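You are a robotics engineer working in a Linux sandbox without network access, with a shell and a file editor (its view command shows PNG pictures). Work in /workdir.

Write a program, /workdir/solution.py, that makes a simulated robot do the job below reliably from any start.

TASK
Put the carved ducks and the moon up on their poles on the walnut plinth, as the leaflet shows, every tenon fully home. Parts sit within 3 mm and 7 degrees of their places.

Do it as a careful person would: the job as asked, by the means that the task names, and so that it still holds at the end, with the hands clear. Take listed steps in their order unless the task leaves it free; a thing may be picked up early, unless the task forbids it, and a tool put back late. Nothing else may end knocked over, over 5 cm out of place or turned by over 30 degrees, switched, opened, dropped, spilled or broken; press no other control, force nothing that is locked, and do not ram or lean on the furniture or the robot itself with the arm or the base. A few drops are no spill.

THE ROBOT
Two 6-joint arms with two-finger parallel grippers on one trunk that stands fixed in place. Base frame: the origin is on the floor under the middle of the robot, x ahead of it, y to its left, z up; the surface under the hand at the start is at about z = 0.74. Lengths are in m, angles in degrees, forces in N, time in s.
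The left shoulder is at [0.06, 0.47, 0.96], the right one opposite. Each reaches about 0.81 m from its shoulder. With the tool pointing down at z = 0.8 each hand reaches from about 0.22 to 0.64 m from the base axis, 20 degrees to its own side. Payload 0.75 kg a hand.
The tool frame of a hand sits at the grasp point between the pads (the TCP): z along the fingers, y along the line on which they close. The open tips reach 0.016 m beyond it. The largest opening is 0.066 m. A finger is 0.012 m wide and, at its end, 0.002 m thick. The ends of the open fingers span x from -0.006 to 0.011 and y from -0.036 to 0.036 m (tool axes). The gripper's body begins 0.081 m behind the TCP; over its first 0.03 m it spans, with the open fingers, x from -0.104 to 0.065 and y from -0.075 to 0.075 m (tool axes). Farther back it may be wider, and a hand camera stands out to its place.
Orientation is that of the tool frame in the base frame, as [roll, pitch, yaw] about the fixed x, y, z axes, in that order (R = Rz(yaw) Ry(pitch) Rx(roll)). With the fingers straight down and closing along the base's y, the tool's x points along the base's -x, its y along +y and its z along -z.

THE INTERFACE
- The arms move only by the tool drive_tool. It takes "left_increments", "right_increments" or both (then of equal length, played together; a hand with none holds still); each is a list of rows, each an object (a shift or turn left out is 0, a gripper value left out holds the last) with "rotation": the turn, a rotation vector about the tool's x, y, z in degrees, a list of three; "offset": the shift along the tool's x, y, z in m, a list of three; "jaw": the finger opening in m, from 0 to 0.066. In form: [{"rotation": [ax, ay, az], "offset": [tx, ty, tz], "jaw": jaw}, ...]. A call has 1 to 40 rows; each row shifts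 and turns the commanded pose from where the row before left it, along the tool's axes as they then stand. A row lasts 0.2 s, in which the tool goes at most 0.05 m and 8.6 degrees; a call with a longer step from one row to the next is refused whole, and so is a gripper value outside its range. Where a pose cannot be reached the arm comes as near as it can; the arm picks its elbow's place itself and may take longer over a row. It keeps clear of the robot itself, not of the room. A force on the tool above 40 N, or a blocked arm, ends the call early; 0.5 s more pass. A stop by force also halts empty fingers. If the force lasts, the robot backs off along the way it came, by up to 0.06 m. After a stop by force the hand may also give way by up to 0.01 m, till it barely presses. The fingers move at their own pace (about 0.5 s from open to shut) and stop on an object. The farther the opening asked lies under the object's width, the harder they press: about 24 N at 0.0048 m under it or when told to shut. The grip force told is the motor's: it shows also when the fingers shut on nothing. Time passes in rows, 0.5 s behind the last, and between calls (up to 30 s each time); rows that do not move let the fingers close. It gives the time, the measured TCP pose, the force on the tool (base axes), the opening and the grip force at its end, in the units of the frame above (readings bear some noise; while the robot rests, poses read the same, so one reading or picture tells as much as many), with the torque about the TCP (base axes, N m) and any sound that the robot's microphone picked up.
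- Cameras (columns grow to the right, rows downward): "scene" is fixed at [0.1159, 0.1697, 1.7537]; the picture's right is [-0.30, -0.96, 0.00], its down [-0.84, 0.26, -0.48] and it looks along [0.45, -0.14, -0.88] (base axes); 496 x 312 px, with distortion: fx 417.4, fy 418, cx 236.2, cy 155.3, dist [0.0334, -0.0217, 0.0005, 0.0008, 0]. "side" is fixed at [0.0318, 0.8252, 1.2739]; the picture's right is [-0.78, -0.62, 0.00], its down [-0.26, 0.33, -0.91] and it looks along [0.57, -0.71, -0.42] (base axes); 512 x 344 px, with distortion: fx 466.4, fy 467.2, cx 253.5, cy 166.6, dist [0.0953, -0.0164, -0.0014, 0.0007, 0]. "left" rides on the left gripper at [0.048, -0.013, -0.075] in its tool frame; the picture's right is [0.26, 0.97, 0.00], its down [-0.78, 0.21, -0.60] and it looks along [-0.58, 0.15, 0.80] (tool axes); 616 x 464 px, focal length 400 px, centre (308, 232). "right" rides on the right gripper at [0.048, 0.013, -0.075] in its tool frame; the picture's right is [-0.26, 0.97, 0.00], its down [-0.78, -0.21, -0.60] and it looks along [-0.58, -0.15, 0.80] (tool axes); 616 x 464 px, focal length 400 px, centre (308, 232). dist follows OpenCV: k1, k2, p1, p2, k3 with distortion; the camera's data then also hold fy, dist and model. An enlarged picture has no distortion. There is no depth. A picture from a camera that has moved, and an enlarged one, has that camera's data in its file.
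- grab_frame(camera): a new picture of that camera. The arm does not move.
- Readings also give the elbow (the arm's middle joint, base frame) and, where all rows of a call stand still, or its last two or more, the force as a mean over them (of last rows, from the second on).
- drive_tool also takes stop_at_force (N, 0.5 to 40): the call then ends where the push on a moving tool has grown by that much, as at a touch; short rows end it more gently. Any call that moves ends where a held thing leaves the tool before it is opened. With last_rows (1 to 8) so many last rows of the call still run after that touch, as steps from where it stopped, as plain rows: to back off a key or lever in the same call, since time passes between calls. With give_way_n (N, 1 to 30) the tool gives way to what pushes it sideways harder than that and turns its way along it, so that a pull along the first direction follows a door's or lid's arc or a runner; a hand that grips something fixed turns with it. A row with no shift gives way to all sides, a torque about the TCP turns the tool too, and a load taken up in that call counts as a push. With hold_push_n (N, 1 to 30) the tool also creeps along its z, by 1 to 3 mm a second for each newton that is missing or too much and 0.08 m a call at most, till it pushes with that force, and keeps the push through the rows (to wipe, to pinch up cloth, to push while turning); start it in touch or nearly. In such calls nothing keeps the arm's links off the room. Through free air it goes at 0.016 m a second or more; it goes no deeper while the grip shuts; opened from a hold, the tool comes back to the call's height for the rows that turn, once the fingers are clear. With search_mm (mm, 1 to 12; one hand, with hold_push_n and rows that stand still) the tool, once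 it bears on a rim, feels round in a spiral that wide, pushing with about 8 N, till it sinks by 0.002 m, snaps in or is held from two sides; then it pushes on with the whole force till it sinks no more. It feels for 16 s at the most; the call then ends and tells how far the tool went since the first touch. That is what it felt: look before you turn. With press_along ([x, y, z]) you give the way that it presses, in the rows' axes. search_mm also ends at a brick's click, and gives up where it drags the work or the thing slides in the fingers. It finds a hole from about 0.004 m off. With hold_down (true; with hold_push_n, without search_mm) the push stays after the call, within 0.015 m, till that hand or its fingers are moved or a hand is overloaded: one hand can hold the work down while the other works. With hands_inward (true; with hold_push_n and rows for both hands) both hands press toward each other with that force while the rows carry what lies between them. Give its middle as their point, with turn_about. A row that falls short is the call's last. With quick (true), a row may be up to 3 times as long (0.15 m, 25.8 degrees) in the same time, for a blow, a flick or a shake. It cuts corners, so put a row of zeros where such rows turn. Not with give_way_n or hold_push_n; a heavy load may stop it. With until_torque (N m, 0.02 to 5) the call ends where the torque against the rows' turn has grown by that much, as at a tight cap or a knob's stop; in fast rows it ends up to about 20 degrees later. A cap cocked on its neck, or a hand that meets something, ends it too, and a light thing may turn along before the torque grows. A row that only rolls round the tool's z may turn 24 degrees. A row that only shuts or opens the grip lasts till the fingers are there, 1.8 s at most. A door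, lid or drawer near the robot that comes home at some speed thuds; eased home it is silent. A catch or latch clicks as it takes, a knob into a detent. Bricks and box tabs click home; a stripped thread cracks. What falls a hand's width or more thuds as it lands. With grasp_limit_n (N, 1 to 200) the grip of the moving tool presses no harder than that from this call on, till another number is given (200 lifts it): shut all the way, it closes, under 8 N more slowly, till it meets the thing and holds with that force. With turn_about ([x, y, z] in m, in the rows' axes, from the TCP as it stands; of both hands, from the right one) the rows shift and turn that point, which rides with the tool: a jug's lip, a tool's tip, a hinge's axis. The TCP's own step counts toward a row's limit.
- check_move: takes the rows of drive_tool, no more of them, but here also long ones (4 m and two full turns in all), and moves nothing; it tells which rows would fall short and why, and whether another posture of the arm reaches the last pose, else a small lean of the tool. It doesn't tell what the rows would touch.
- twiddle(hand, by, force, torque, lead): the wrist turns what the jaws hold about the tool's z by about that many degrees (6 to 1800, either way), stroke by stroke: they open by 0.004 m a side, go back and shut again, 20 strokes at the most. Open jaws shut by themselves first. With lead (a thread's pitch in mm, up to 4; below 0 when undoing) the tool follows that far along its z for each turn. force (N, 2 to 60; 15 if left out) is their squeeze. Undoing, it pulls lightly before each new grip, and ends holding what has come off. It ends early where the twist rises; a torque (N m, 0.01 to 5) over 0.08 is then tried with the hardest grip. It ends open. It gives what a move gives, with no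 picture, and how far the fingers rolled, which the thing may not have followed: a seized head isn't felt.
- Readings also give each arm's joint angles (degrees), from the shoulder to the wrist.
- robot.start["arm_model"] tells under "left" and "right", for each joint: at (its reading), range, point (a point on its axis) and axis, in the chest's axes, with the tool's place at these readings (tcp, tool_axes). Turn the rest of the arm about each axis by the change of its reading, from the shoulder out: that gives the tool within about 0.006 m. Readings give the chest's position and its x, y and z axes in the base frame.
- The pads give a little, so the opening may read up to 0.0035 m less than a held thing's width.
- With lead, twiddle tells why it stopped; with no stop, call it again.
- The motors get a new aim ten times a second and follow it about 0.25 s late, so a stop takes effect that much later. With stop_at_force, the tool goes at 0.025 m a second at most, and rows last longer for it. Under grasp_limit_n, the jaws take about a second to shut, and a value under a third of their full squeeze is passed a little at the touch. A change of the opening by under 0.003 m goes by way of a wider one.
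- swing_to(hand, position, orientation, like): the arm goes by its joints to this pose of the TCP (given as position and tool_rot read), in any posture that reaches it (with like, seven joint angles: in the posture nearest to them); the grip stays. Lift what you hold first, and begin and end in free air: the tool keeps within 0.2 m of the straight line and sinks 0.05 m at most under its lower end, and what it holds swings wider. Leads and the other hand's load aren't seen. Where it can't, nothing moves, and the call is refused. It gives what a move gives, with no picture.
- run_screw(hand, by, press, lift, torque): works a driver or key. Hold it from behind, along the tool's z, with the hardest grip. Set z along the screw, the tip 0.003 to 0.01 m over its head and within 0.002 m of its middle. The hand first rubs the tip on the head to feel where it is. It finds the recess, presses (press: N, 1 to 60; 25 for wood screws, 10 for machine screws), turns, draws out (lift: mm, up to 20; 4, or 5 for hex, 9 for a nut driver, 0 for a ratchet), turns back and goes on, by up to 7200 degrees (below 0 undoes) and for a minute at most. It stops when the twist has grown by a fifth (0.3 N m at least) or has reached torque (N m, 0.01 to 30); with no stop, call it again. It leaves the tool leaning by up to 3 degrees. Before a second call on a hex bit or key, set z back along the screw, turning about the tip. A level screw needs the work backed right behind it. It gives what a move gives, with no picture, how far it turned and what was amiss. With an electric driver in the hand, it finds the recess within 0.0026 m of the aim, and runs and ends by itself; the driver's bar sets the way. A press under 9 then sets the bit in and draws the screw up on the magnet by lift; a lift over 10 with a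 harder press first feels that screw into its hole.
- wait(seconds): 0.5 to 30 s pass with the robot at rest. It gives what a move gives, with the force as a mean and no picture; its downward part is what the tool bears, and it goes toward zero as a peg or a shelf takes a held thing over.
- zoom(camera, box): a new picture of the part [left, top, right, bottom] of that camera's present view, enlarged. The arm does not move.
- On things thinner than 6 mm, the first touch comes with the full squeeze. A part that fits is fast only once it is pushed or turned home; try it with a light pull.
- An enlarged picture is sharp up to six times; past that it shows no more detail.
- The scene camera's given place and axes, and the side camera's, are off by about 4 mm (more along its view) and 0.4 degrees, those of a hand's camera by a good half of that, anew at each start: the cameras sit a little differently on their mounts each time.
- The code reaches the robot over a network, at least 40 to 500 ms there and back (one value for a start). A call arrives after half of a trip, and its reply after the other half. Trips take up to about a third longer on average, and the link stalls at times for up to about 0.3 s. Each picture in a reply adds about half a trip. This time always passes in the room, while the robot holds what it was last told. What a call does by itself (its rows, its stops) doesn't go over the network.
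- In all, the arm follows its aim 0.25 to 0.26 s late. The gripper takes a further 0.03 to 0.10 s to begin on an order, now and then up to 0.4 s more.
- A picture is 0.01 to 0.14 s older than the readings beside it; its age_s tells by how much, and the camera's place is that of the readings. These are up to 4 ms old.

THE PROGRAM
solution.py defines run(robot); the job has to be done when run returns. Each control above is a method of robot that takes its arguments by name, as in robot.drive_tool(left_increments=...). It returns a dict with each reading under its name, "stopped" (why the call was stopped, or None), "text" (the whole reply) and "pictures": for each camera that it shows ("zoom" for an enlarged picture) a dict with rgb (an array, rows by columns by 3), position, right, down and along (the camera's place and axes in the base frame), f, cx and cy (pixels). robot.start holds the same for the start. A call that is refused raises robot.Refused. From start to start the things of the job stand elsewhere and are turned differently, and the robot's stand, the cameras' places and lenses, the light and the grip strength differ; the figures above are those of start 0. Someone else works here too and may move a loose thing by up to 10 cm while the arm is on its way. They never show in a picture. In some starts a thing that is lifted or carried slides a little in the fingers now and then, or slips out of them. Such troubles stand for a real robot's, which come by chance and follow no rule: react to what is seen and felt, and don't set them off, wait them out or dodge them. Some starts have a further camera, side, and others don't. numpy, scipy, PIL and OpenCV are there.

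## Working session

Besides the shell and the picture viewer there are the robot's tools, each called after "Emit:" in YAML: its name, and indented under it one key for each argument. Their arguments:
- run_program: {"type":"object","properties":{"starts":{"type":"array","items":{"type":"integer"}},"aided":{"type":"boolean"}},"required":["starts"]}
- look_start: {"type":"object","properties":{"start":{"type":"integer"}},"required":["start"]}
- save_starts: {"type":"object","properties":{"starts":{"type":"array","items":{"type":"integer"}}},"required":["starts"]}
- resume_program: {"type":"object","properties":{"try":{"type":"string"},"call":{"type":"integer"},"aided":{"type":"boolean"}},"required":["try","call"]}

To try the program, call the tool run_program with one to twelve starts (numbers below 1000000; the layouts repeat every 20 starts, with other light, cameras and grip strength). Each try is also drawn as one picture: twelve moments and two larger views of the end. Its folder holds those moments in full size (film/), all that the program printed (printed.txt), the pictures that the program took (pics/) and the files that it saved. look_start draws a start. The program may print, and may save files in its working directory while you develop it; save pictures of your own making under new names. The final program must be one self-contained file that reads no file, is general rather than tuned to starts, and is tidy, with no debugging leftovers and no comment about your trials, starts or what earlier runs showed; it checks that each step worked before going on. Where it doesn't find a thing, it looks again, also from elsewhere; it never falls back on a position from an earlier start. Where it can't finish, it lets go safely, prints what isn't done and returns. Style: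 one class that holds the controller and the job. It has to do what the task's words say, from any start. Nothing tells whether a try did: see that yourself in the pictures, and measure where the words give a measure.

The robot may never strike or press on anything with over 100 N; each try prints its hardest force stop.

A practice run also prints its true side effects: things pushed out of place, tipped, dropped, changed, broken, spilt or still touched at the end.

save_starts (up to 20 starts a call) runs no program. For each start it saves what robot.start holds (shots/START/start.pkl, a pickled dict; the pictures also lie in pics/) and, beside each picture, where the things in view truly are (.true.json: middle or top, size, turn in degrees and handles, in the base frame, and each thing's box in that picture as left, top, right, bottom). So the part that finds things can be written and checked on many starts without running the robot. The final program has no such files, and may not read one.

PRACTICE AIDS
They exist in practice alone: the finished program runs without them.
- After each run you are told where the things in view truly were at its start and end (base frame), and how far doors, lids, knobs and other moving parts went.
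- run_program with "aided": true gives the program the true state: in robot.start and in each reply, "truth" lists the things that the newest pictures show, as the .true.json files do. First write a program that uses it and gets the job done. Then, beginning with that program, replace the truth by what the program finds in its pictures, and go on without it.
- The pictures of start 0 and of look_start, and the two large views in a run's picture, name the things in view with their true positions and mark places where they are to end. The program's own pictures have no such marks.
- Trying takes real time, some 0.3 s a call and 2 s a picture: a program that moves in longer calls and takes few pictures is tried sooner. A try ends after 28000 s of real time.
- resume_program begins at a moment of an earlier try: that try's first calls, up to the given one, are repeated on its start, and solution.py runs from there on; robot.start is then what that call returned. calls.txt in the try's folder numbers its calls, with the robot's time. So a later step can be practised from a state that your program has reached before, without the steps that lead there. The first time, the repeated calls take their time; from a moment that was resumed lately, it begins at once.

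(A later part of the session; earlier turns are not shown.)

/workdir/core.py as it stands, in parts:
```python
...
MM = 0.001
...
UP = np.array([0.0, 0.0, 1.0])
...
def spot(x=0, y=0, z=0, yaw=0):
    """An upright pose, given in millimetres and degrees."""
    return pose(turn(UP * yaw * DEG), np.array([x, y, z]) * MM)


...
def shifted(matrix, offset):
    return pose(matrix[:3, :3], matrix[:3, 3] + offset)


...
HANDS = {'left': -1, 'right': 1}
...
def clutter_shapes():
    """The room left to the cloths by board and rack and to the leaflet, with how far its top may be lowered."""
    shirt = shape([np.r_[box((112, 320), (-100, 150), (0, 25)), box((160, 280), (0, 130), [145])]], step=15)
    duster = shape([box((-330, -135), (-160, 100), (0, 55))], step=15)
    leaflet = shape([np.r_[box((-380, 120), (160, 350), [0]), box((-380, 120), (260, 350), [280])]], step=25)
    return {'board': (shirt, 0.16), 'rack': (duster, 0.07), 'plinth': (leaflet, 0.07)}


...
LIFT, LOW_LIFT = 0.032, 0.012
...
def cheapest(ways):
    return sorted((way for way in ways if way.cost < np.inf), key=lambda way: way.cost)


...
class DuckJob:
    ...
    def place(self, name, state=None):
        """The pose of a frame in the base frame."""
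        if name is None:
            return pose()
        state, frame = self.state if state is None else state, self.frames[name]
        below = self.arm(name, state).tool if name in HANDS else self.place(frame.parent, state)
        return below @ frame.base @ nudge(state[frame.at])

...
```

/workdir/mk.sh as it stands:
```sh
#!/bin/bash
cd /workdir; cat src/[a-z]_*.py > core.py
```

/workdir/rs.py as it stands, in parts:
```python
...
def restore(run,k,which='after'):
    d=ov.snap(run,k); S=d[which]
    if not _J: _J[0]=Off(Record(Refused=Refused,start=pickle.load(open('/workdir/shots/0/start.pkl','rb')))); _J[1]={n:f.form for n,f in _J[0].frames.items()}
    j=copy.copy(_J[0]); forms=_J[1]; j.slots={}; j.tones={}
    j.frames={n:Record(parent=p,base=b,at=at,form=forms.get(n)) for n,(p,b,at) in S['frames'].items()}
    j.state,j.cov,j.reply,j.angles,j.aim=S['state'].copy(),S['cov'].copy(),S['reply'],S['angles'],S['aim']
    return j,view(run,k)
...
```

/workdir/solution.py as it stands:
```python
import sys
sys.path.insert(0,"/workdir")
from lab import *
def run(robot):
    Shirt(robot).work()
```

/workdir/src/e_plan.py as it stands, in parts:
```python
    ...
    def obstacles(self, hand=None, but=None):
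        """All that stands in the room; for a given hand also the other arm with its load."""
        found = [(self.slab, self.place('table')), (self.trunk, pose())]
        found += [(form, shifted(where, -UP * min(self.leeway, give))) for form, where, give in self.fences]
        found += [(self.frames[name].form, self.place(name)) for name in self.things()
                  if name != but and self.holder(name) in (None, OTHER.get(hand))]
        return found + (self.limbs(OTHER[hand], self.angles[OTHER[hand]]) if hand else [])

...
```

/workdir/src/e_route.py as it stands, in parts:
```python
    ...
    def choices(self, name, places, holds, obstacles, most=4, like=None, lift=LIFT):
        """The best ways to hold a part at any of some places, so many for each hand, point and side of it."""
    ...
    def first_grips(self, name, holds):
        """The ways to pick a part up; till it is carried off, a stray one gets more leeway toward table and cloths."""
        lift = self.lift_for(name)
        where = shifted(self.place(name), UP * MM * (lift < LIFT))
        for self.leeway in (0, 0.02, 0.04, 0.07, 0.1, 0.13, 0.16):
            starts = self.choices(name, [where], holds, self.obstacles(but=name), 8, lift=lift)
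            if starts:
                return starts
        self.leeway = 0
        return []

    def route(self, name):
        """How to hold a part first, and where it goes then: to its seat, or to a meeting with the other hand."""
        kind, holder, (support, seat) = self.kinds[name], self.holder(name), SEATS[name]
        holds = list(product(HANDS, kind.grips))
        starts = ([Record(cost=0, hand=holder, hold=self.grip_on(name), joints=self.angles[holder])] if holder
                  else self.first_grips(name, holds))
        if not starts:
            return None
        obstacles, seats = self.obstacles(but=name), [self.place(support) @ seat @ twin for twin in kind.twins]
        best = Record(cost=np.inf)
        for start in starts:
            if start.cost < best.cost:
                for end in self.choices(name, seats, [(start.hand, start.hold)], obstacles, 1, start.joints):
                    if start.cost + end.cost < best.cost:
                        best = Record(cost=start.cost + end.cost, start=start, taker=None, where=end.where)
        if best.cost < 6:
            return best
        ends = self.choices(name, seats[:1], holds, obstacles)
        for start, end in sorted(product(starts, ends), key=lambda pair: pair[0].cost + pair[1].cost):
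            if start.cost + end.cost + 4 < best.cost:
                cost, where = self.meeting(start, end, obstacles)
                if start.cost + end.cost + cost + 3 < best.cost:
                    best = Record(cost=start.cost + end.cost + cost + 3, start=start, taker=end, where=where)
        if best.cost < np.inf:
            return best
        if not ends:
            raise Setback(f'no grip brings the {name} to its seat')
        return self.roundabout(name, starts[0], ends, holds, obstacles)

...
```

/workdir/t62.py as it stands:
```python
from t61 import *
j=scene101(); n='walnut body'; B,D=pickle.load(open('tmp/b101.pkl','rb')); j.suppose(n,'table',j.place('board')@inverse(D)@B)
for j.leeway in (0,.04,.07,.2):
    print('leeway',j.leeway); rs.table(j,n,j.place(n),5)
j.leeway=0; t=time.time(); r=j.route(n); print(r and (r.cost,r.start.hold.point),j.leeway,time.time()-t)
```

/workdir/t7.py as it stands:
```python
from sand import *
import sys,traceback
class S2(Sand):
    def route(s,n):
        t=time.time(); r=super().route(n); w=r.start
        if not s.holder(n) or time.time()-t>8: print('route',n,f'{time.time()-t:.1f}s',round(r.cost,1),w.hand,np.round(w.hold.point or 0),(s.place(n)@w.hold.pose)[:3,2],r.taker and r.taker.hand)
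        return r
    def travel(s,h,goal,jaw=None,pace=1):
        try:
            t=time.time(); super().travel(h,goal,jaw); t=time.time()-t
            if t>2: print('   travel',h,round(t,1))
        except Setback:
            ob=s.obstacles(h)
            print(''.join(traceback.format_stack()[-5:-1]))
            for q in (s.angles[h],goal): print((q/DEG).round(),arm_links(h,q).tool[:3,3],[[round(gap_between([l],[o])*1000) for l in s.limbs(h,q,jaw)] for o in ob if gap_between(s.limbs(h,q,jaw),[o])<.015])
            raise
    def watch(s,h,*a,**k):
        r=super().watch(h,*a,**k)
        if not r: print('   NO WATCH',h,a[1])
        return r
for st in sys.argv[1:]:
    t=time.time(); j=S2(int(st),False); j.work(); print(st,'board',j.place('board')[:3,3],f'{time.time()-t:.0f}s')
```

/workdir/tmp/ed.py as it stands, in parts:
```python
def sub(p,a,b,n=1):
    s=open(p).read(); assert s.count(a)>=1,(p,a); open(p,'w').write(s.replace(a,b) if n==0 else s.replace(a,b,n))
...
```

Emit:
run_program:
  starts: [70,71,72,73,74,76]

```text
start 70: the program ran to its end; ended at 382 s after 273 calls; force stops 0; side effects: none; picture: runs/033_start70/film.png
truly, at the start (base frame, m): walnut plinth middle [0.54, 0.129, 0.758], turned -92.0 degrees; shortest pole middle [0.527, 0.348, 0.787], turned -85.0 degrees; cherry duck body middle [0.587, -0.11, 0.767], turned -90.0 degrees; cherry duck head middle [0.523, -0.215, 0.781], turned -90.0 degrees; short pole middle [0.517, 0.478, 0.8], turned -85.0 degrees; black duck body middle [0.459, -0.11, 0.767], turned -90.0 degrees; black duck head middle [0.651, -0.215, 0.781], turned -90.0 degrees; middle pole middle [0.522, 0.413, 0.812], turned -85.0 degrees; pale duck body middle [0.523, -0.11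, 0.767], turned -90.0 degrees; pale duck head middle [0.459, -0.215, 0.781], turned -90.0 degrees; long pole middle [0.616, 0.486, 0.825], turned -85.0 degrees; walnut duck body middle [0.651, -0.11, 0.767], turned -90.0 degrees; walnut duck head middle [0.587, -0.215, 0.781], turned -90.0 degrees; longest pole middle [0.622, 0.421, 0.837], turned -85.0 degrees; gilded moon middle [0.627, 0.356, 0.789], turned -85.0 degrees; duck board middle [0.555, -0.155, 0.751], turned -90.0 degrees
truly, at the end (base frame, m): walnut plinth middle [0.54, 0.129, 0.758], turned -92.0 degrees; shortest pole middle [0.527, 0.348, 0.787], turned -85.0 degrees; cherry duck body middle [0.354, 0.034, 0.758], turned -90.0 degrees; cherry duck head middle [0.511, -0.214, 0.781], turned -90.0 degrees; short pole middle [0.517, 0.478, 0.8], turned -85.0 degrees; black duck body middle [0.446, -0.109, 0.767], turned -90.0 degrees; black duck head middle [0.639, -0.213, 0.781], turned -90.0 degrees; middle pole middle [0.522, 0.413, 0.812], turned -85.0 degrees; pale duck body middle [0.511, -0.109, 0.767], turned -90.0 degrees; pale duck head middle [0.447, -0.214, 0.781], turned -89.0 degrees; long pole middle [0.616, 0.486, 0.825], turned -85.0 degrees; walnut duck body middle [0.639, -0.109, 0.767], turned -90.0 degrees; walnut duck head middle [0.365, 0.15, 0.77], turned 61.0 degrees; longest pole middle [0.622, 0.421, 0.837], turned -85.0 degrees; gilded moon middle [0.627, 0.356, 0.789], turned -85.0 degrees; blue duster middle [0.483, 0.624, 0.755]
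[83] ['heard: thud']
[83] dropped cherry body [ 532.24 -285.07  757.77]
[108] found cherry body True table [ 522.73 -303.78  756.66] z [0.12 0.24 0.96] pics 3
[108] leeway 0.13 (10, 0, 14) [-0.1   0.02 -1.  ]
[134] FETCHED cherry body
[157] ['heard: thud']
[157] dropped walnut head [ 538.93 -291.83  757.41]
[189] found walnut head True table [ 534.99 -302.97  769.39] z [ 0.28 -0.93 -0.25] pics 10
[189] leeway 0.04 (0, 0, -8) [ 0.47 -0.16 -0.87]
[193] t=268 FAIL fetch walnut head Setback('the walnut head is not where it was') see:1037<grasp:1557<take:1573
Setback: the walnut head is not where it was.
[225] found walnut head True table [ 536.76 -305.12  762.05] z [-0.01 -0.54  0.84] pics 10
[225] leeway 0.1 (-3, 0, 24) [ 0.    0.05 -1.  ]
[251] FETCHED walnut head
Not done: middle pole, longest pole, long pole, pale body, moon, walnut body, short pole, shortest pole, black body, cherry body, pale head, cherry head, walnut head, black head.
survey:44 cherryB:24 cherryB:49 walnutH:29 walnutH:9 walnutH:30 walnutH:49 return:27 real 819 cpu 57 MB 214

start 71: the program ran to its end; ended at 277 s after 231 calls; force stops 0; side effects: none; picture: runs/033_start71/film.png
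truly, at the start (base frame, m): walnut plinth middle [0.526, 0.126, 0.758], turned -92.0 degrees; shortest pole middle [0.514, 0.355, 0.787], turned -94.0 degrees; cherry duck body middle [0.587, -0.11, 0.767], turned -90.0 degrees; cherry duck head middle [0.523, -0.216, 0.781], turned -90.0 degrees; short pole middle [0.524, 0.484, 0.8], turned -94.0 degrees; black duck body middle [0.459, -0.11, 0.767], turned -90.0 degrees; black duck head middle [0.651, -0.216, 0.781], turned -90.0 degrees; middle pole middle [0.519, 0.419, 0.812], turned -94.0 degrees; pale duck body middle [0.523, -0.11, 0.767], turned -90.0 degrees; pale duck head middle [0.459, -0.216, 0.781], turned -90.0 degrees; long pole middle [0.623, 0.477, 0.825], turned -94.0 degrees; walnut duck body middle [0.651, -0.11, 0.767], turned -90.0 degrees; walnut duck head middle [0.587, -0.216, 0.781], turned -90.0 degrees; longest pole middle [0.618, 0.412, 0.837], turned -94.0 degrees; gilded moon middle [0.614, 0.347, 0.789], turned -94.0 degrees; duck board middle [0.555, -0.155, 0.751], turned -90.0 degrees
truly, at the end (base frame, m): walnut plinth middle [0.526, 0.126, 0.758], turned -92.0 degrees; shortest pole middle [0.514, 0.355, 0.787], turned -94.0 degrees; cherry duck body middle [0.355, 0.02, 0.758], turned -52.0 degrees; cherry duck head middle [0.512, -0.213, 0.781], turned -91.0 degrees; short pole middle [0.524, 0.484, 0.8], turned -94.0 degrees; black duck body middle [0.449, -0.107, 0.767], turned -90.0 degrees; black duck head middle [0.64, -0.214, 0.781], turned -90.0 degrees; middle pole middle [0.519, 0.419, 0.812], turned -94.0 degrees; pale duck body middle [0.514, -0.108, 0.767], turned -90.0 degrees; pale duck head middle [0.448, -0.212, 0.781], turned -91.0 degrees;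 long pole middle [0.623, 0.477, 0.825], turned -94.0 degrees; walnut duck body middle [0.641, -0.109, 0.767], turned -90.0 degrees; walnut duck head middle [0.367, 0.077, 0.747], turned -13.0 degrees; longest pole middle [0.618, 0.412, 0.837], turned -94.0 degrees; gilded moon middle [0.614, 0.347, 0.789], turned -94.0 degrees; blue duster middle [0.484, 0.624, 0.755]
[78] dropped cherry body [ 499.68 -297.79  758.2 ]
[103] found cherry body True table [ 499.74 -292.11  763.64] z [-0.22  0.31  0.93] pics 3
[103] leeway 0.1 (10, 0, 14) [ 0.3  -0.06 -0.95]
[129] FETCHED cherry body
[153] dropped walnut head [ 552.96 -302.33  758.28]
[184] found walnut head True table [ 584.57 -273.81  754.5 ] z [0.56 0.83 0.1 ] pics 10
[184] leeway 0.1 (-3, 0, 22) [ 0.21  0.29 -0.94]
[208] FETCHED walnut head
Not done: middle pole, longest pole, long pole, pale body, moon, walnut body, short pole, shortest pole, black body, cherry body, pale head, cherry head, walnut head, black head.
survey:34 cherryB:18 cherryB:42 walnutH:20 walnutH:40 return:24 real 714 cpu 45 MB 195

start 72: the program ran to its end; ended at 239 s after 189 calls; force stops 0; side effects: shop tee was pushed out of place; picture: runs/033_start72/film.png
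truly, at the start (base frame, m): walnut plinth middle [0.55, 0.13, 0.758], turned -90.0 degrees; shortest pole middle [0.517, 0.355, 0.787], turned -95.0 degrees; cherry duck body middle [0.587, -0.11, 0.767], turned -90.0 degrees; cherry duck head middle [0.523, -0.216, 0.781], turned -90.0 degrees; short pole middle [0.529, 0.484, 0.8], turned -95.0 degrees; black duck body middle [0.459, -0.11, 0.767], turned -90.0 degrees; black duck head middle [0.651, -0.216, 0.781], turned -90.0 degrees; middle pole middle [0.523, 0.42, 0.812], turned -95.0 degrees; pale duck body middle [0.523, -0.11, 0.767], turned -90.0 degrees; pale duck head middle [0.459, -0.216, 0.781], turned -90.0 degrees; long pole middle [0.629, 0.475, 0.825], turned -95.0 degrees; walnut duck body middle [0.651, -0.11, 0.767], turned -90.0 degrees; walnut duck head middle [0.587, -0.216, 0.781], turned -90.0 degrees; longest pole middle [0.622, 0.41, 0.837], turned -95.0 degrees; gilded moon middle [0.616, 0.346, 0.789], turned -95.0 degrees; duck board middle [0.555, -0.155, 0.751], turned -90.0 degrees
truly, at the end (base frame, m): walnut plinth middle [0.55, 0.13, 0.758], turned -90.0 degrees; shortest pole middle [0.517, 0.355, 0.787], turned -95.0 degrees; cherry duck body middle [0.352, 0.032, 0.759], turned -117.0 degrees; cherry duck head middle [0.411, -0.191, 0.781], turned -92.0 degrees; short pole middle [0.529, 0.484, 0.8], turned -95.0 degrees; black duck body middle [0.351, -0.084, 0.767], turned -92.0 degrees; black duck head middle [0.539, -0.196, 0.781], turned -93.0 degrees; middle pole middle [0.523, 0.42, 0.812], turned -95.0 degrees; pale duck body middle [0.415, -0.086, 0.767], turned -92.0 degrees; pale duck head middle [0.347, -0.19, 0.781], turned -95.0 degrees; long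 pole middle [0.629, 0.475, 0.825], turned -95.0 degrees; walnut duck body middle [0.544, -0.092, 0.767], turned -93.0 degrees; walnut duck head middle [0.474, -0.192, 0.782], turned -92.0 degrees; longest pole middle [0.622, 0.41, 0.837], turned -95.0 degrees; gilded moon middle [0.616, 0.346, 0.789], turned -95.0 degrees; blue duster middle [0.484, 0.624, 0.755]
[79] dropped cherry body [ 539.39 -286.87  758.88]
[112] found cherry body True table [ 526.28 -293.37  759.92] z [ 0.06 -0.33 -0.94] pics 10
[112] leeway 0.1 (-3, 0, 14) [ 0.09 -0.08 -0.99]
[116] t=138 FAIL fetch cherry body Setback('the cherry body is not where it was') see:1037<grasp:1557<take:1573
Setback: the cherry body is not where it was.
[150] found cherry body True table [ 525.48 -292.56  763.62] z [-0.55  0.26  0.79] pics 10
[150] leeway 0.1 (10, 0, 14) [ 0.55 -0.01 -0.83]
[177] FETCHED cherry body
Stopping: the walnut head is not where it was.
[187] t=231 FAIL return Setback('the board is not where it was') see:1037<grasp:1557<slide_board:1607<return_board:1865
Not done: middle pole, longest pole, long pole, pale body, moon, walnut body, short pole, shortest pole, black body, cherry body, pale head, cherry head, walnut head, black head.
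Not done: the board is not back in its place.
survey:36 cherryB:27 cherryB:9 cherryB:28 cherryB:47 return:5 real 777 cpu 49 MB 194

start 73: the program ran to its end; ended at 406 s after 293 calls; force stops 0; side effects: none; picture: runs/033_start73/film.png
truly, at the start (base frame, m): walnut plinth middle [0.53, 0.126, 0.758], turned -83.0 degrees; shortest pole middle [0.51, 0.345, 0.787], turned -90.0 degrees; cherry duck body middle [0.587, -0.11, 0.767], turned -90.0 degrees; cherry duck head middle [0.523, -0.216, 0.781], turned -90.0 degrees; short pole middle [0.51, 0.475, 0.8], turned -90.0 degrees; black duck body middle [0.459, -0.11, 0.767], turned -90.0 degrees; black duck head middle [0.651, -0.216, 0.781], turned -90.0 degrees; middle pole middle [0.51, 0.41, 0.812], turned -90.0 degrees; pale duck body middle [0.523, -0.11, 0.767], turned -90.0 degrees; pale duck head middle [0.459, -0.216, 0.781], turned -90.0 degrees; long pole middle [0.61, 0.475, 0.825], turned -90.0 degrees; walnut duck body middle [0.651, -0.11, 0.767], turned -90.0 degrees; walnut duck head middle [0.587, -0.216, 0.781], turned -90.0 degrees; longest pole middle [0.61, 0.41, 0.837], turned -90.0 degrees; gilded moon middle [0.61, 0.345, 0.789], turned -90.0 degrees; duck board middle [0.555, -0.155, 0.751], turned -90.0 degrees
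truly, at the end (base frame, m): walnut plinth middle [0.53, 0.126, 0.758], turned -83.0 degrees; shortest pole middle [0.51, 0.345, 0.787], turned -90.0 degrees; cherry duck body middle [0.344, 0.033, 0.758], turned -90.0 degrees; cherry duck head middle [0.509, -0.214, 0.781], turned -90.0 degrees; short pole middle [0.51, 0.475, 0.8], turned -90.0 degrees; black duck body middle [0.446, -0.109, 0.767], turned -90.0 degrees; black duck head middle [0.637, -0.215, 0.781], turned -90.0 degrees; middle pole middle [0.51, 0.41, 0.812], turned -90.0 degrees; pale duck body middle [0.51, -0.109, 0.767], turned -90.0 degrees; pale duck head middle [0.445, -0.214, 0.781], turned -91.0 degrees; long pole middle [0.61, 0.475, 0.825], turned -90.0 degrees; walnut duck body middle [0.638, -0.11, 0.767], turned -91.0 degrees; walnut duck head middle [0.512, -0.286, 0.749], turned -92.0 degrees; longest pole middle [0.61, 0.41, 0.837], turned -90.0 degrees; gilded moon middle [0.61, 0.345, 0.789], turned -90.0 degrees; blue duster middle [0.484, 0.624, 0.755]
[83] dropped cherry body [ 494.17 -311.54  757.55]
[109] found cherry body True table [ 502.95 -299.1   761.79] z [0.03 0.18 0.98] pics 3
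[109] leeway 0.1 (10, 0, 14) [ 0.04  0.07 -1.  ]
[135] FETCHED cherry body
[158] ['heard: thud']
[158] dropped walnut head [ 551.82 -285.02  757.74]
[191] found walnut head True table [ 516.82 -289.74  748.06] z [-0.99  0.03  0.11] pics 10
[191] NO GRIP
[191] t=275 FAIL fetch walnut head Setback('the walnut head lies where the fingers cannot get at it') rake_stroke:1637<rake:1644
Setback: the walnut head lies where the fingers cannot get at it.
[215] found walnut head True table [ 516.75 -289.64  748.27] z [-0.99  0.03  0.11] pics 3
[215] NO GRIP
[215] t=302 FAIL fetch walnut head Setback('the walnut head lies where the fingers cannot get at it') rake_stroke:1637<rake:1644
Setback: the walnut head lies where the fingers cannot get at it.
[240] found walnut head True table [ 516.72 -289.62  748.26] z [-0.99  0.03  0.11] pics 3
[240] NO GRIP
[240] t=329 FAIL fetch walnut head Setback('the walnut head lies where the fingers cannot get at it') rake_stroke:1637<rake:1644
Setback: the walnut head lies where the fingers cannot get at it.
[266] found walnut head True table [ 516.69 -289.62  748.25] z [-0.99  0.03  0.11] pics 3
[266] NO GRIP
[266] t=357 FAIL fetch walnut head Setback('the walnut head lies where the fingers cannot get at it') rake_stroke:1637<rake:1644
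Setback: the walnut head lies where the fingers cannot get at it.
[266] GIVEN UP walnut head
Not done: middle pole, longest pole, long pole, pale body, moon, walnut body, short pole, shortest pole, black body, cherry body, pale head, cherry head, walnut head, black head.
survey:48 cherryB:27 cherryB:50 walnutH:34 walnutH:0 walnutH:26 walnutH:0 walnutH:27 walnutH:0 walnutH:28 walnutH:0 return:34 real 674 cpu 70 MB 192

start 74: the program ran to its end; ended at 384 s after 271 calls; force stops 0; side effects: shop tee was pushed out of place; picture: runs/033_start74/film.png
truly, at the start (base frame, m): walnut plinth middle [0.536, 0.133, 0.758], turned -93.0 degrees; shortest pole middle [0.516, 0.348, 0.787], turned -87.0 degrees; cherry duck body middle [0.587, -0.11, 0.767], turned -90.0 degrees; cherry duck head middle [0.523, -0.215, 0.781], turned -90.0 degrees; short pole middle [0.509, 0.478, 0.8], turned -87.0 degrees; black duck body middle [0.459, -0.11, 0.767], turned -90.0 degrees; black duck head middle [0.651, -0.215, 0.781], turned -90.0 degrees; middle pole middle [0.512, 0.413, 0.812], turned -87.0 degrees; pale duck body middle [0.523, -0.11, 0.767], turned -90.0 degrees; pale duck head middle [0.459, -0.215, 0.781], turned -90.0 degrees; long pole middle [0.609, 0.483, 0.825], turned -87.0 degrees; walnut duck body middle [0.651, -0.11, 0.767], turned -90.0 degrees; walnut duck head middle [0.587, -0.215, 0.781], turned -90.0 degrees; longest pole middle [0.612, 0.419, 0.837], turned -87.0 degrees; gilded moon middle [0.616, 0.354, 0.789], turned -87.0 degrees; duck board middle [0.555, -0.155, 0.751], turned -90.0 degrees
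truly, at the end (base frame, m): walnut plinth middle [0.536, 0.133, 0.758], turned -93.0 degrees; shortest pole middle [0.516, 0.348, 0.787], turned -87.0 degrees; cherry duck body middle [0.395, 0.004, 0.758], turned -76.0 degrees; cherry duck head middle [0.507, -0.208, 0.784], turned -91.0 degrees; short pole middle [0.509, 0.478, 0.8], turned -87.0 degrees; black duck body middle [0.446, -0.106, 0.767], turned -90.0 degrees; black duck head middle [0.636, -0.211, 0.782], turned -91.0 degrees; middle pole middle [0.512, 0.413, 0.812], turned -87.0 degrees; pale duck body middle [0.511, -0.106, 0.767], turned -94.0 degrees; pale duck head middle [0.447, -0.211, 0.781], turned -90.0 degrees; long pole middle [0.609, 0.483, 0.825], turned -87.0 degrees; walnut duck body middle [0.64, -0.107, 0.767], turned -91.0 degrees; walnut duck head middle [0.575, -0.211, 0.782], turned -84.0 degrees; longest pole middle [0.612, 0.419, 0.837], turned -87.0 degrees; gilded moon middle [0.616, 0.354, 0.789], turned -87.0 degrees; blue duster middle [0.483, 0.624, 0.755]
[81] dropped cherry body [ 502.26 -312.75  758.43]
[113] found cherry body True table [ 500.05 -302.89  765.52] z [-0.46  0.46  0.76] pics 10
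[113] leeway 0.07 (10, 0, 14) [ 0.56 -0.22 -0.8 ]
[134] STOP stopped in row 9 (right hand): the held thing left the tool; the commanded pose is now the measured one []
[134] t=193 FAIL fetch cherry body Setback('the cherry body slipped out of the fingers') drive:903<follow:916<travel:1138<approach:1546<lay_aside:1679
Setback: the cherry body slipped out of the fingers.
[167] found cherry body True table [ 516.12 -353.07  761.04] z [0.04 0.16 0.99] pics 10
[167] leeway 0.1 (22, 0, 14) [ 0.12  0.33 -0.94]
[184] t=255 FAIL fetch cherry body Setback('the fingers missed the cherry body') grasp:1567<take:1573
Setback: the fingers missed the cherry body.
[217] found cherry body True table [ 489.8  -322.14  765.5 ] z [-0.06 -0.23  0.97] pics 10
[217] leeway 0.07 (3, 0, 14) [ 0.06  0.23 -0.97]
[242] FETCHED cherry body
Stopping: the walnut head is not where it was.
Not done: middle pole, longest pole, long pole, pale body, moon, walnut body, short pole, shortest pole, black body, cherry body, pale head, cherry head, walnut head, black head.
survey:42 cherryB:34 cherryB:37 cherryB:33 cherryB:29 cherryB:32 cherryB:46 return:30 real 1018 cpu 66 MB 194

start 76: the program ran to its end; ended at 274 s after 223 calls; force stops 0; side effects: none; picture: runs/033_start76/film.png
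truly, at the start (base frame, m): walnut plinth middle [0.55, 0.13, 0.758], turned -90.0 degrees; shortest pole middle [0.518, 0.349, 0.787], turned -89.0 degrees; cherry duck body middle [0.587, -0.11, 0.767], turned -90.0 degrees; cherry duck head middle [0.523, -0.216, 0.781], turned -90.0 degrees; short pole middle [0.516, 0.479, 0.8], turned -89.0 degrees; black duck body middle [0.459, -0.11, 0.767], turned -90.0 degrees; black duck head middle [0.651, -0.216, 0.781], turned -90.0 degrees; middle pole middle [0.517, 0.414, 0.812], turned -89.0 degrees; pale duck body middle [0.523, -0.11, 0.767], turned -90.0 degrees; pale duck head middle [0.459, -0.216, 0.781], turned -90.0 degrees; long pole middle [0.616, 0.481, 0.825], turned -89.0 degrees; walnut duck body middle [0.651, -0.11, 0.767], turned -90.0 degrees; walnut duck head middle [0.587, -0.216, 0.781], turned -90.0 degrees; longest pole middle [0.617, 0.416, 0.837], turned -89.0 degrees; gilded moon middle [0.618, 0.351, 0.789], turned -89.0 degrees; duck board middle [0.555, -0.155, 0.751], turned -90.0 degrees
truly, at the end (base frame, m): walnut plinth middle [0.55, 0.13, 0.758], turned -90.0 degrees; shortest pole middle [0.518, 0.349, 0.787], turned -89.0 degrees; cherry duck body middle [0.349, 0.026, 0.756], turned -90.0 degrees; cherry duck head middle [0.51, -0.216, 0.781], turned -90.0 degrees; short pole middle [0.516, 0.479, 0.8], turned -89.0 degrees; black duck body middle [0.447, -0.11, 0.767], turned -91.0 degrees; black duck head middle [0.638, -0.217, 0.781], turned -90.0 degrees; middle pole middle [0.517, 0.414, 0.812], turned -89.0 degrees; pale duck body middle [0.511, -0.111, 0.767], turned -91.0 degrees; pale duck head middle [0.446, -0.216, 0.781], turned -90.0 degrees; long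 pole middle [0.616, 0.481, 0.825], turned -89.0 degrees; walnut duck body middle [0.639, -0.112, 0.767], turned -90.0 degrees; walnut duck head middle [0.343, 0.031, 0.759], turned -9.0 degrees; longest pole middle [0.617, 0.416, 0.837], turned -89.0 degrees; gilded moon middle [0.618, 0.351, 0.789], turned -89.0 degrees; blue duster middle [0.484, 0.624, 0.755]
[77] ['heard: thud']
[77] dropped cherry body [ 500.23 -275.57  757.94]
[100] found cherry body True table [ 495.96 -288.86  762.54] z [0.16 0.19 0.97] pics 3
[100] leeway 0.1 (10, 0, 14) [-0.11  0.07 -0.99]
[126] FETCHED cherry body
[147] ['heard: thud']
[147] dropped walnut head [ 546.8  -290.12  757.8 ]
[173] found walnut head True table [ 545.9  -293.59  758.32] z [ 0.   -0.01  1.  ] pics 3
[173] leeway 0.07 (-1, 0, 39.5) [-0.    0.01 -1.  ]
[201] FETCHED walnut head
Not done: middle pole, longest pole, long pole, pale body, moon, walnut body, short pole, shortest pole, black body, cherry body, pale head, cherry head, walnut head, black head.
survey:33 cherryB:16 cherryB:45 walnutH:17 walnutH:44 return:24 real 621 cpu 42 MB 189
```

```bash
cd /workdir; cp core.py solution.py; for s in 72 74; do echo == $s; grep -nE "shut|in hand|leeway|^\[[0-9]+\] pic .* right" runs/033_start$s/notes.txt | sed -n '8,40p' | cut -c1-150; done; for s in 70 71 73 76; do echo == $s;  grep -E "shut" runs/033_start$s/notes.txt | cut -c1-130; done
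```

```text
== 72
45:[71] shut [ 0.43  1.12  0.42 -0.01  0.27  0.2 ] [1.2 1.1 0.2] [ 0.03 -0.12 -0.06] 30.5 29.0
46:[77] pic 23 right f400 0.8s board:82 paleB:91 walnutB:90 blackB:84 walnutH:87 cherryB:90
47:[77] in hand [ 0.03 -0.11  0.71 -0.13  0.01  0.13] [0.28 0.2  0.51 0.45 0.61 0.24] 30.5 29.3
89:[112] leeway 0.1 (-3, 0, 14) [ 0.09 -0.08 -0.99]
91:[116] pic 46 right f400 0.6s plinth:90 board:80 walnutB:87 cherryB:49 walnutH:88 blackH:89
136:[150] leeway 0.1 (10, 0, 14) [ 0.55 -0.01 -0.83]
138:[154] pic 69 right f400 0.3s plinth:72 board:88 walnutB:87 cherryB:76 walnutH:89 blackH:89
139:[158] pic 70 right f400 0.6s board:86 walnutB:83 cherryB:77 walnutH:89 blackH:88
140:[165] shut [ 0.79 -1.18 -0.01  0.15  0.33  0.12] [0.2 1.1 1.2] [ 0.08 -0.13  0.01] 31.0 28.8
141:[171] pic 71 right f400 0.3s board:83 walnutB:82 walnutH:91 blackH:90 cherryB:87
142:[171] in hand [-1.92  0.98 -0.74  2.76  0.02 -0.4 ] [0.32 0.21 0.47 0.43 0.26 0.19] 31.2 29.2
145:[181] pic 72 right f400 0.4s board:0 paleH:0 cherryH:0 walnutH:0 blackH:0
151:[187] pic 73 right f400 0.5s board:0 blackB:0 paleH:0 cherryH:0 walnutH:0 blackH:0
== 74
45:[73] shut [-0.74 -1.55  1.11  0.33 -0.25  0.17] [-4.6 -3.7 -0.2] [ 0.03 -0.06 -0.04] 30.3 31.5
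46:[79] pic 23 right f400 0.7s board:85 paleB:90 walnutB:90 blackB:83 walnutH:88 cherryB:90
47:[79] in hand [-0.66 -0.27  1.05 -0.66  0.6  -0.36] [0.28 0.22 0.47 0.55 0.62 0.22] 30.3 32.2
89:[113] leeway 0.07 (10, 0, 14) [ 0.56 -0.22 -0.8 ]
91:[117] pic 46 right f400 0.2s board:83 walnutB:88 cherryB:88 walnutH:89 blackH:89
92:[120] pic 47 right f400 0.5s board:85 walnutB:86 cherryB:89 walnutH:87 blackH:88
93:[127] shut [-0.32 -0.43 -0.24  0.06 -0.2  -0.  ] [0.6 0.  0.9] [0.06 0.07 0.02] 31.5 31.5
94:[133] pic 48 right f400 0.4s board:86 walnutB:87 walnutH:91 blackH:88 cherryB:89
95:[133] in hand [-1.76  1.93  2.71  9.3   3.48 -0.11] [0.27 0.2  0.44 0.4  0.26 0.18] 31.5 31.7
138:[167] leeway 0.1 (22, 0, 14) [ 0.12  0.33 -0.94]
140:[171] pic 71 right f400 0.7s plinth:75 board:57 rack:84 longestP:78 longP:69 moon:87 walnutB:84 cherryB:38 blackH:85
143:[171] pic 71 right f400 0.4s plinth:75 board:55 rack:84 longestP:79 longP:71 moon:87 walnutB:84 cherryB:86 blackH:85
145:[175] pic 72 right f400 0.7s plinth:71 board:57 rack:69 longestP:81 longP:70 moon:87 walnutB:88 cherryB:89 walnutH:85 blackH:83
187:[217] leeway 0.07 (3, 0, 14) [ 0.06  0.23 -0.97]
189:[221] pic 95 right f400 0.3s board:87 cherryB:87
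190:[225] pic 96 right f400 0.3s board:86 cherryB:88
191:[230] shut [ 0.12  0.09  0.03  0.04 -0.14 -0.19] [ 0.6 -0.4  0.1] [-0.05 -0.06 -0.04] 30.900000000000002 33.0
192:[236] pic 97 right f400 0.3s board:90 cherryB:88
193:[236] in hand [ 0.75 -0.73 -0.78 -4.26 -2.95 -2.47] [0.25 0.24 0.48 0.55 0.59 0.18] 30.900000000000002 31.8
196:[246] pic 98 right f400 0.7s plinth:66 board:13 rack:81 middleP:77 longestP:72 paleB:43 moon:83 walnutB:25 shortestP:77 blackB:20 cherryH:35 walnu
202:[252] pic 99 right f400 0.3s board:66 walnutB:2 blackB:89 paleH:88 cherryH:33 walnutH:33 blackH:58
203:[256] pic 100 right f400 0.6s board:66 walnutB:6 blackB:89 paleH:88 cherryH:40 walnutH:40 blackH:34
204:[261] shut [ 0.15 -0.19  0.43  0.05 -0.04  0.27] [ 0.1  0.7 -1.7] [-0.09 -0.08  0.02] 31.6 31.9
205:[269] pic 101 right f400 0.7s board:66 blackB:89 paleH:88 cherryH:33 walnutH:27 blackH:52
== 70
[49] shut [-0.26  0.46 -0.04  0.1   0.1  -0.06] [ 0.6 -0.7  0.5] [0.16 0.15 0.15] 32.099999999999994 24.6
[75] shut [ 0.49  1.03 -1.18 -0.03  0.22  0.06] [ 4.4  3.2 -0.1] [0.   0.09 0.07] 30.5 24.7
[122] shut [ 1.14  1.06  0.17 -0.54  0.23  0.02] [-3.  -1.3 -0.2] [-0.06  0.07 -0.01] 30.3 25.3
[149] shut [-1.34 -0.02  0.41  0.13 -0.15  0.19] [ 4.1  1.4 -0.9] [-0.09  0.06  0.09] 11.4 25.4
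[239] shut [-0.59 -1.86  0.45  0.42 -0.51 -0.31] [-2.6 -0.1  0.6] [ 0.06 -0.03  0.05] 11.700000000000001 24.8
[263] shut [-0.42  0.17 -0.13 -0.1  -0.28 -0.34] [1.  1.9 0.2] [-0.05  0.11 -0.03] 31.4 25.2
== 71
[47] shut [-1.3  -0.    0.62  0.22  0.2   0.43] [-0.2  0.3  0.4] [-0.15 -0.14  0.06] 31.6 32.8
[70] shut [-0.15 -0.84  1.7  -0.01 -0.17  0.06] [3.  3.2 0.1] [-0.04  0.01 -0.02] 30.4 32.7
[117] shut [-0.33 -0.08  0.35  0.04 -0.16  0.3 ] [ 1.1  0.8 -0.4] [ 0.09 -0.02 -0.05] 30.3 32.9
[145] shut [-0.34  0.09 -0.98  0.03  0.23  0.13] [3.2 2.2 0.5] [-0.06  0.07 -0.03] 11.299999999999999 32.7
[196] shut [ 0.2  -0.21 -0.91  0.17  0.02 -0.1 ] [-0.6  0.6  0.2] [ 0.   -0.1  -0.05] 12.5 32.8
[221] shut [-0.99  0.26 -0.04  0.04 -0.06  0.18] [ 0.   1.7 -1. ] [-0.26  0.22 -0.07] 31.6 33.8
== 73
[51] shut [-1.35  0.1   0.53 -0.22 -0.2  -0.15] [-0.4  0.1  0.5] [ 0.13 -0.14  0.04] 31.4 30.0
[75] shut [-0.79  0.29 -0.32  0.14 -0.19 -0.06] [-2.1 -2.2 -0.9] [-0.01  0.04  0.01] 30.700000000000003 30.1
[123] shut [-0.49  0.45  0.89 -0.03  0.05 -0.57] [ 3.1  1.7 -0.3] [-0.07  0.07 -0.04] 30.700000000000003 30.2
[150] shut [ 0.15 -1.13  0.67  0.01  0.1   0.11] [ 4.5  2.1 -0.2] [-0.13  0.05 -0.02] 11.9 29.6
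[283] shut [-0.72 -0.11  0.16 -0.4  -0.01  0.12] [0.8 2.2 0.8] [0.21 0.04 0.08] 31.5 30.5
== 76
[46] shut [ 1.52 -0.49 -0.69  0.38  0.11  0.48] [-0.1 -1.3 -0.3] [ 0.2  -0.05 -0.1 ] 31.7 29.9
[69] shut [-0.26 -0.37 -0.26  0.13  0.01 -0.03] [ 1.9  1.2 -0.2] [-0.1  -0.01  0.02] 30.3 30.2
[114] shut [ 0.52 -0.41 -0.92 -0.11  0.25 -0.24] [-0.9  0.  -0.1] [0.05 0.02 0.01] 30.599999999999998 30.0
[139] shut [ 0.82  1.41 -0.77  0.01  0.16  0.27] [-4.6 -2.6 -0.3] [ 0.09 -0.07 -0.04] 11.700000000000001 29.3
[189] shut [-1.01 -0.07 -1.13  0.13 -0.12 -0.12] [-5.6 -2.5 -0.4] [0.02 0.09 0.02] 13.4 30.2
[213] shut [-0.68  0.34 -1.14  0.32 -0.13  0.24] [ 0.1 -1.5  0.4] [ 0.2  -0.2   0.07] 31.8 30.3
```

View /workdir/runs/033_start72/film.png

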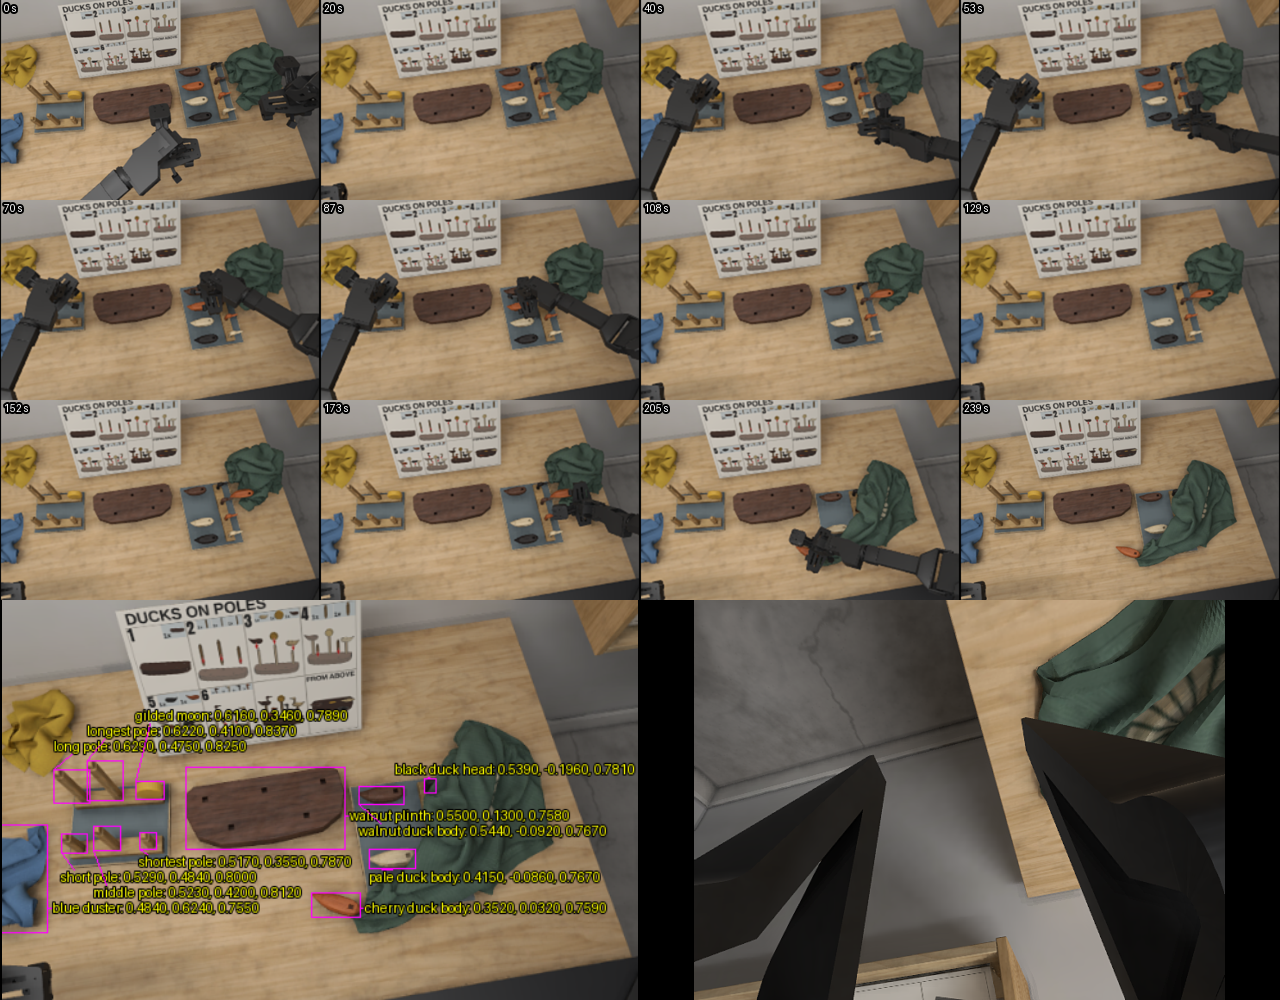

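```bash
cd /workdir; python3 - <<'E'
from ed import *
sub('src/e_route.py','''"""The ways to pick a part up; till it is carried off, a stray one gets more leeway toward table and cloths."""''','''"""The ways to pick a part up.

        Till it is carried off, a stray one gets more leeway toward table and cloths.
        There the fingers come down steeply, so as not to pinch a fold.
        """''')
sub('src/e_route.py','''            if starts:
                return starts
''','''            for start in starts:
                start.cost += 300 * self.leeway * (1 + start.tool[2, 2])
            if starts:
                return cheapest(starts)
''')
E
./mk.sh; cat > t67.py <<'E'
from rs import *
for run,k,n in (('033_72',69,'cherry body'),('033_74',46,'cherry body')):
    j,_=restore(run,k); j.fences=[(f,j.place(b) if b!='board' else spot(555,-155,740,-90),g) for b,(f,g) in clutter_shapes().items()]
    holds=list(product(HANDS,j.kinds[n].grips))
    S=j.first_grips(n,holds); print(run,j.leeway,[(round(w.cost,1),w.hold.point,w.tool[:3,2].round(2).tolist()) for w in S[:3]])
    for j.leeway in (.07,.1,.13,.16):
        S=j.choices(n,[shifted(j.place(n),UP*MM)],holds,j.obstacles(but=n),8,lift=LOW_LIFT); print('  ',j.leeway,[(float(round(w.cost,1)),float(w.tool[2,2].round(2))) for w in S[:6]])
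E
python3 t67.py; python3 t62.py | tail -1
```

```text
033_72 0.1 [(np.float64(9.7), (10, 0, 14), [0.55, 0.01, -0.84]), (np.float64(10.0), (3, 0, 14), [0.55, 0.01, -0.84])]
   0.07 []
   0.1 [(4.8, -0.84), (5.1, -0.84)]
   0.13 [(1.4, -0.8), (1.5, -0.8), (1.6, -0.61), (1.7, -0.61), (1.8, -0.8), (2.1, -0.61)]
   0.16 [(1.4, -0.8), (1.5, -0.8), (1.6, -0.61), (1.7, -0.61), (1.8, -0.8), (2.1, -0.61)]
033_74 0.07 [(np.float64(6.0), (22, 0, 14), [0.55, -0.22, -0.8]), (np.float64(6.9), (17, 0, 14), [0.55, -0.22, -0.8]), (np.float64(7.1), (22, 0, 14), [0.55, -0.22, -0.8])]
   0.07 [(1.9, -0.8), (2.2, -0.61), (2.4, -0.76), (2.6, -0.61), (2.8, -0.8), (2.9, -0.8)]
   0.1 [(1.1, -0.8), (1.2, -0.8), (1.3, -0.8), (1.5, -0.61), (1.6, -0.61), (1.6, -0.61)]
   0.13 [(1.1, -0.8), (1.2, -0.8), (1.3, -0.8), (1.5, -0.61), (1.6, -0.61), (1.6, -0.61)]
   0.16 [(1.1, -0.8), (1.2, -0.8), (1.3, -0.8), (1.5, -0.64), (1.5, -0.61), (1.5, -0.64)]
(np.float64(12.484701760766393), (-11.5, 0, 13.7)) 0.13 2.1308958530426025
```

```bash
cd /workdir; ./mk.sh; cp core.py solution.py; awk 'length>120' solution.py; grep -nE "^(import|from) |open\(|pickle|sys\." solution.py; python3 t7.py 9 16 | grep -v '^route'; mkdir -p tmp/src_034; cp src/* tmp/src_034/; sync
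```

```text
6:from contextlib import suppress
7:from functools import lru_cache, partial
8:from itertools import islice, permutations, product
9:from types import SimpleNamespace as Record
11:import cv2
12:import numpy as np
13:from numpy.lib.stride_tricks import sliding_window_view
14:from scipy.optimize import linear_sum_assignment
15:from scipy.spatial import ConvexHull
16:from scipy.spatial.transform import Rotation
All parts are home.
9 board [ 0.55 -0.15  0.74] 41s
All parts are home.
16 board [ 0.55 -0.15  0.74] 46s
```

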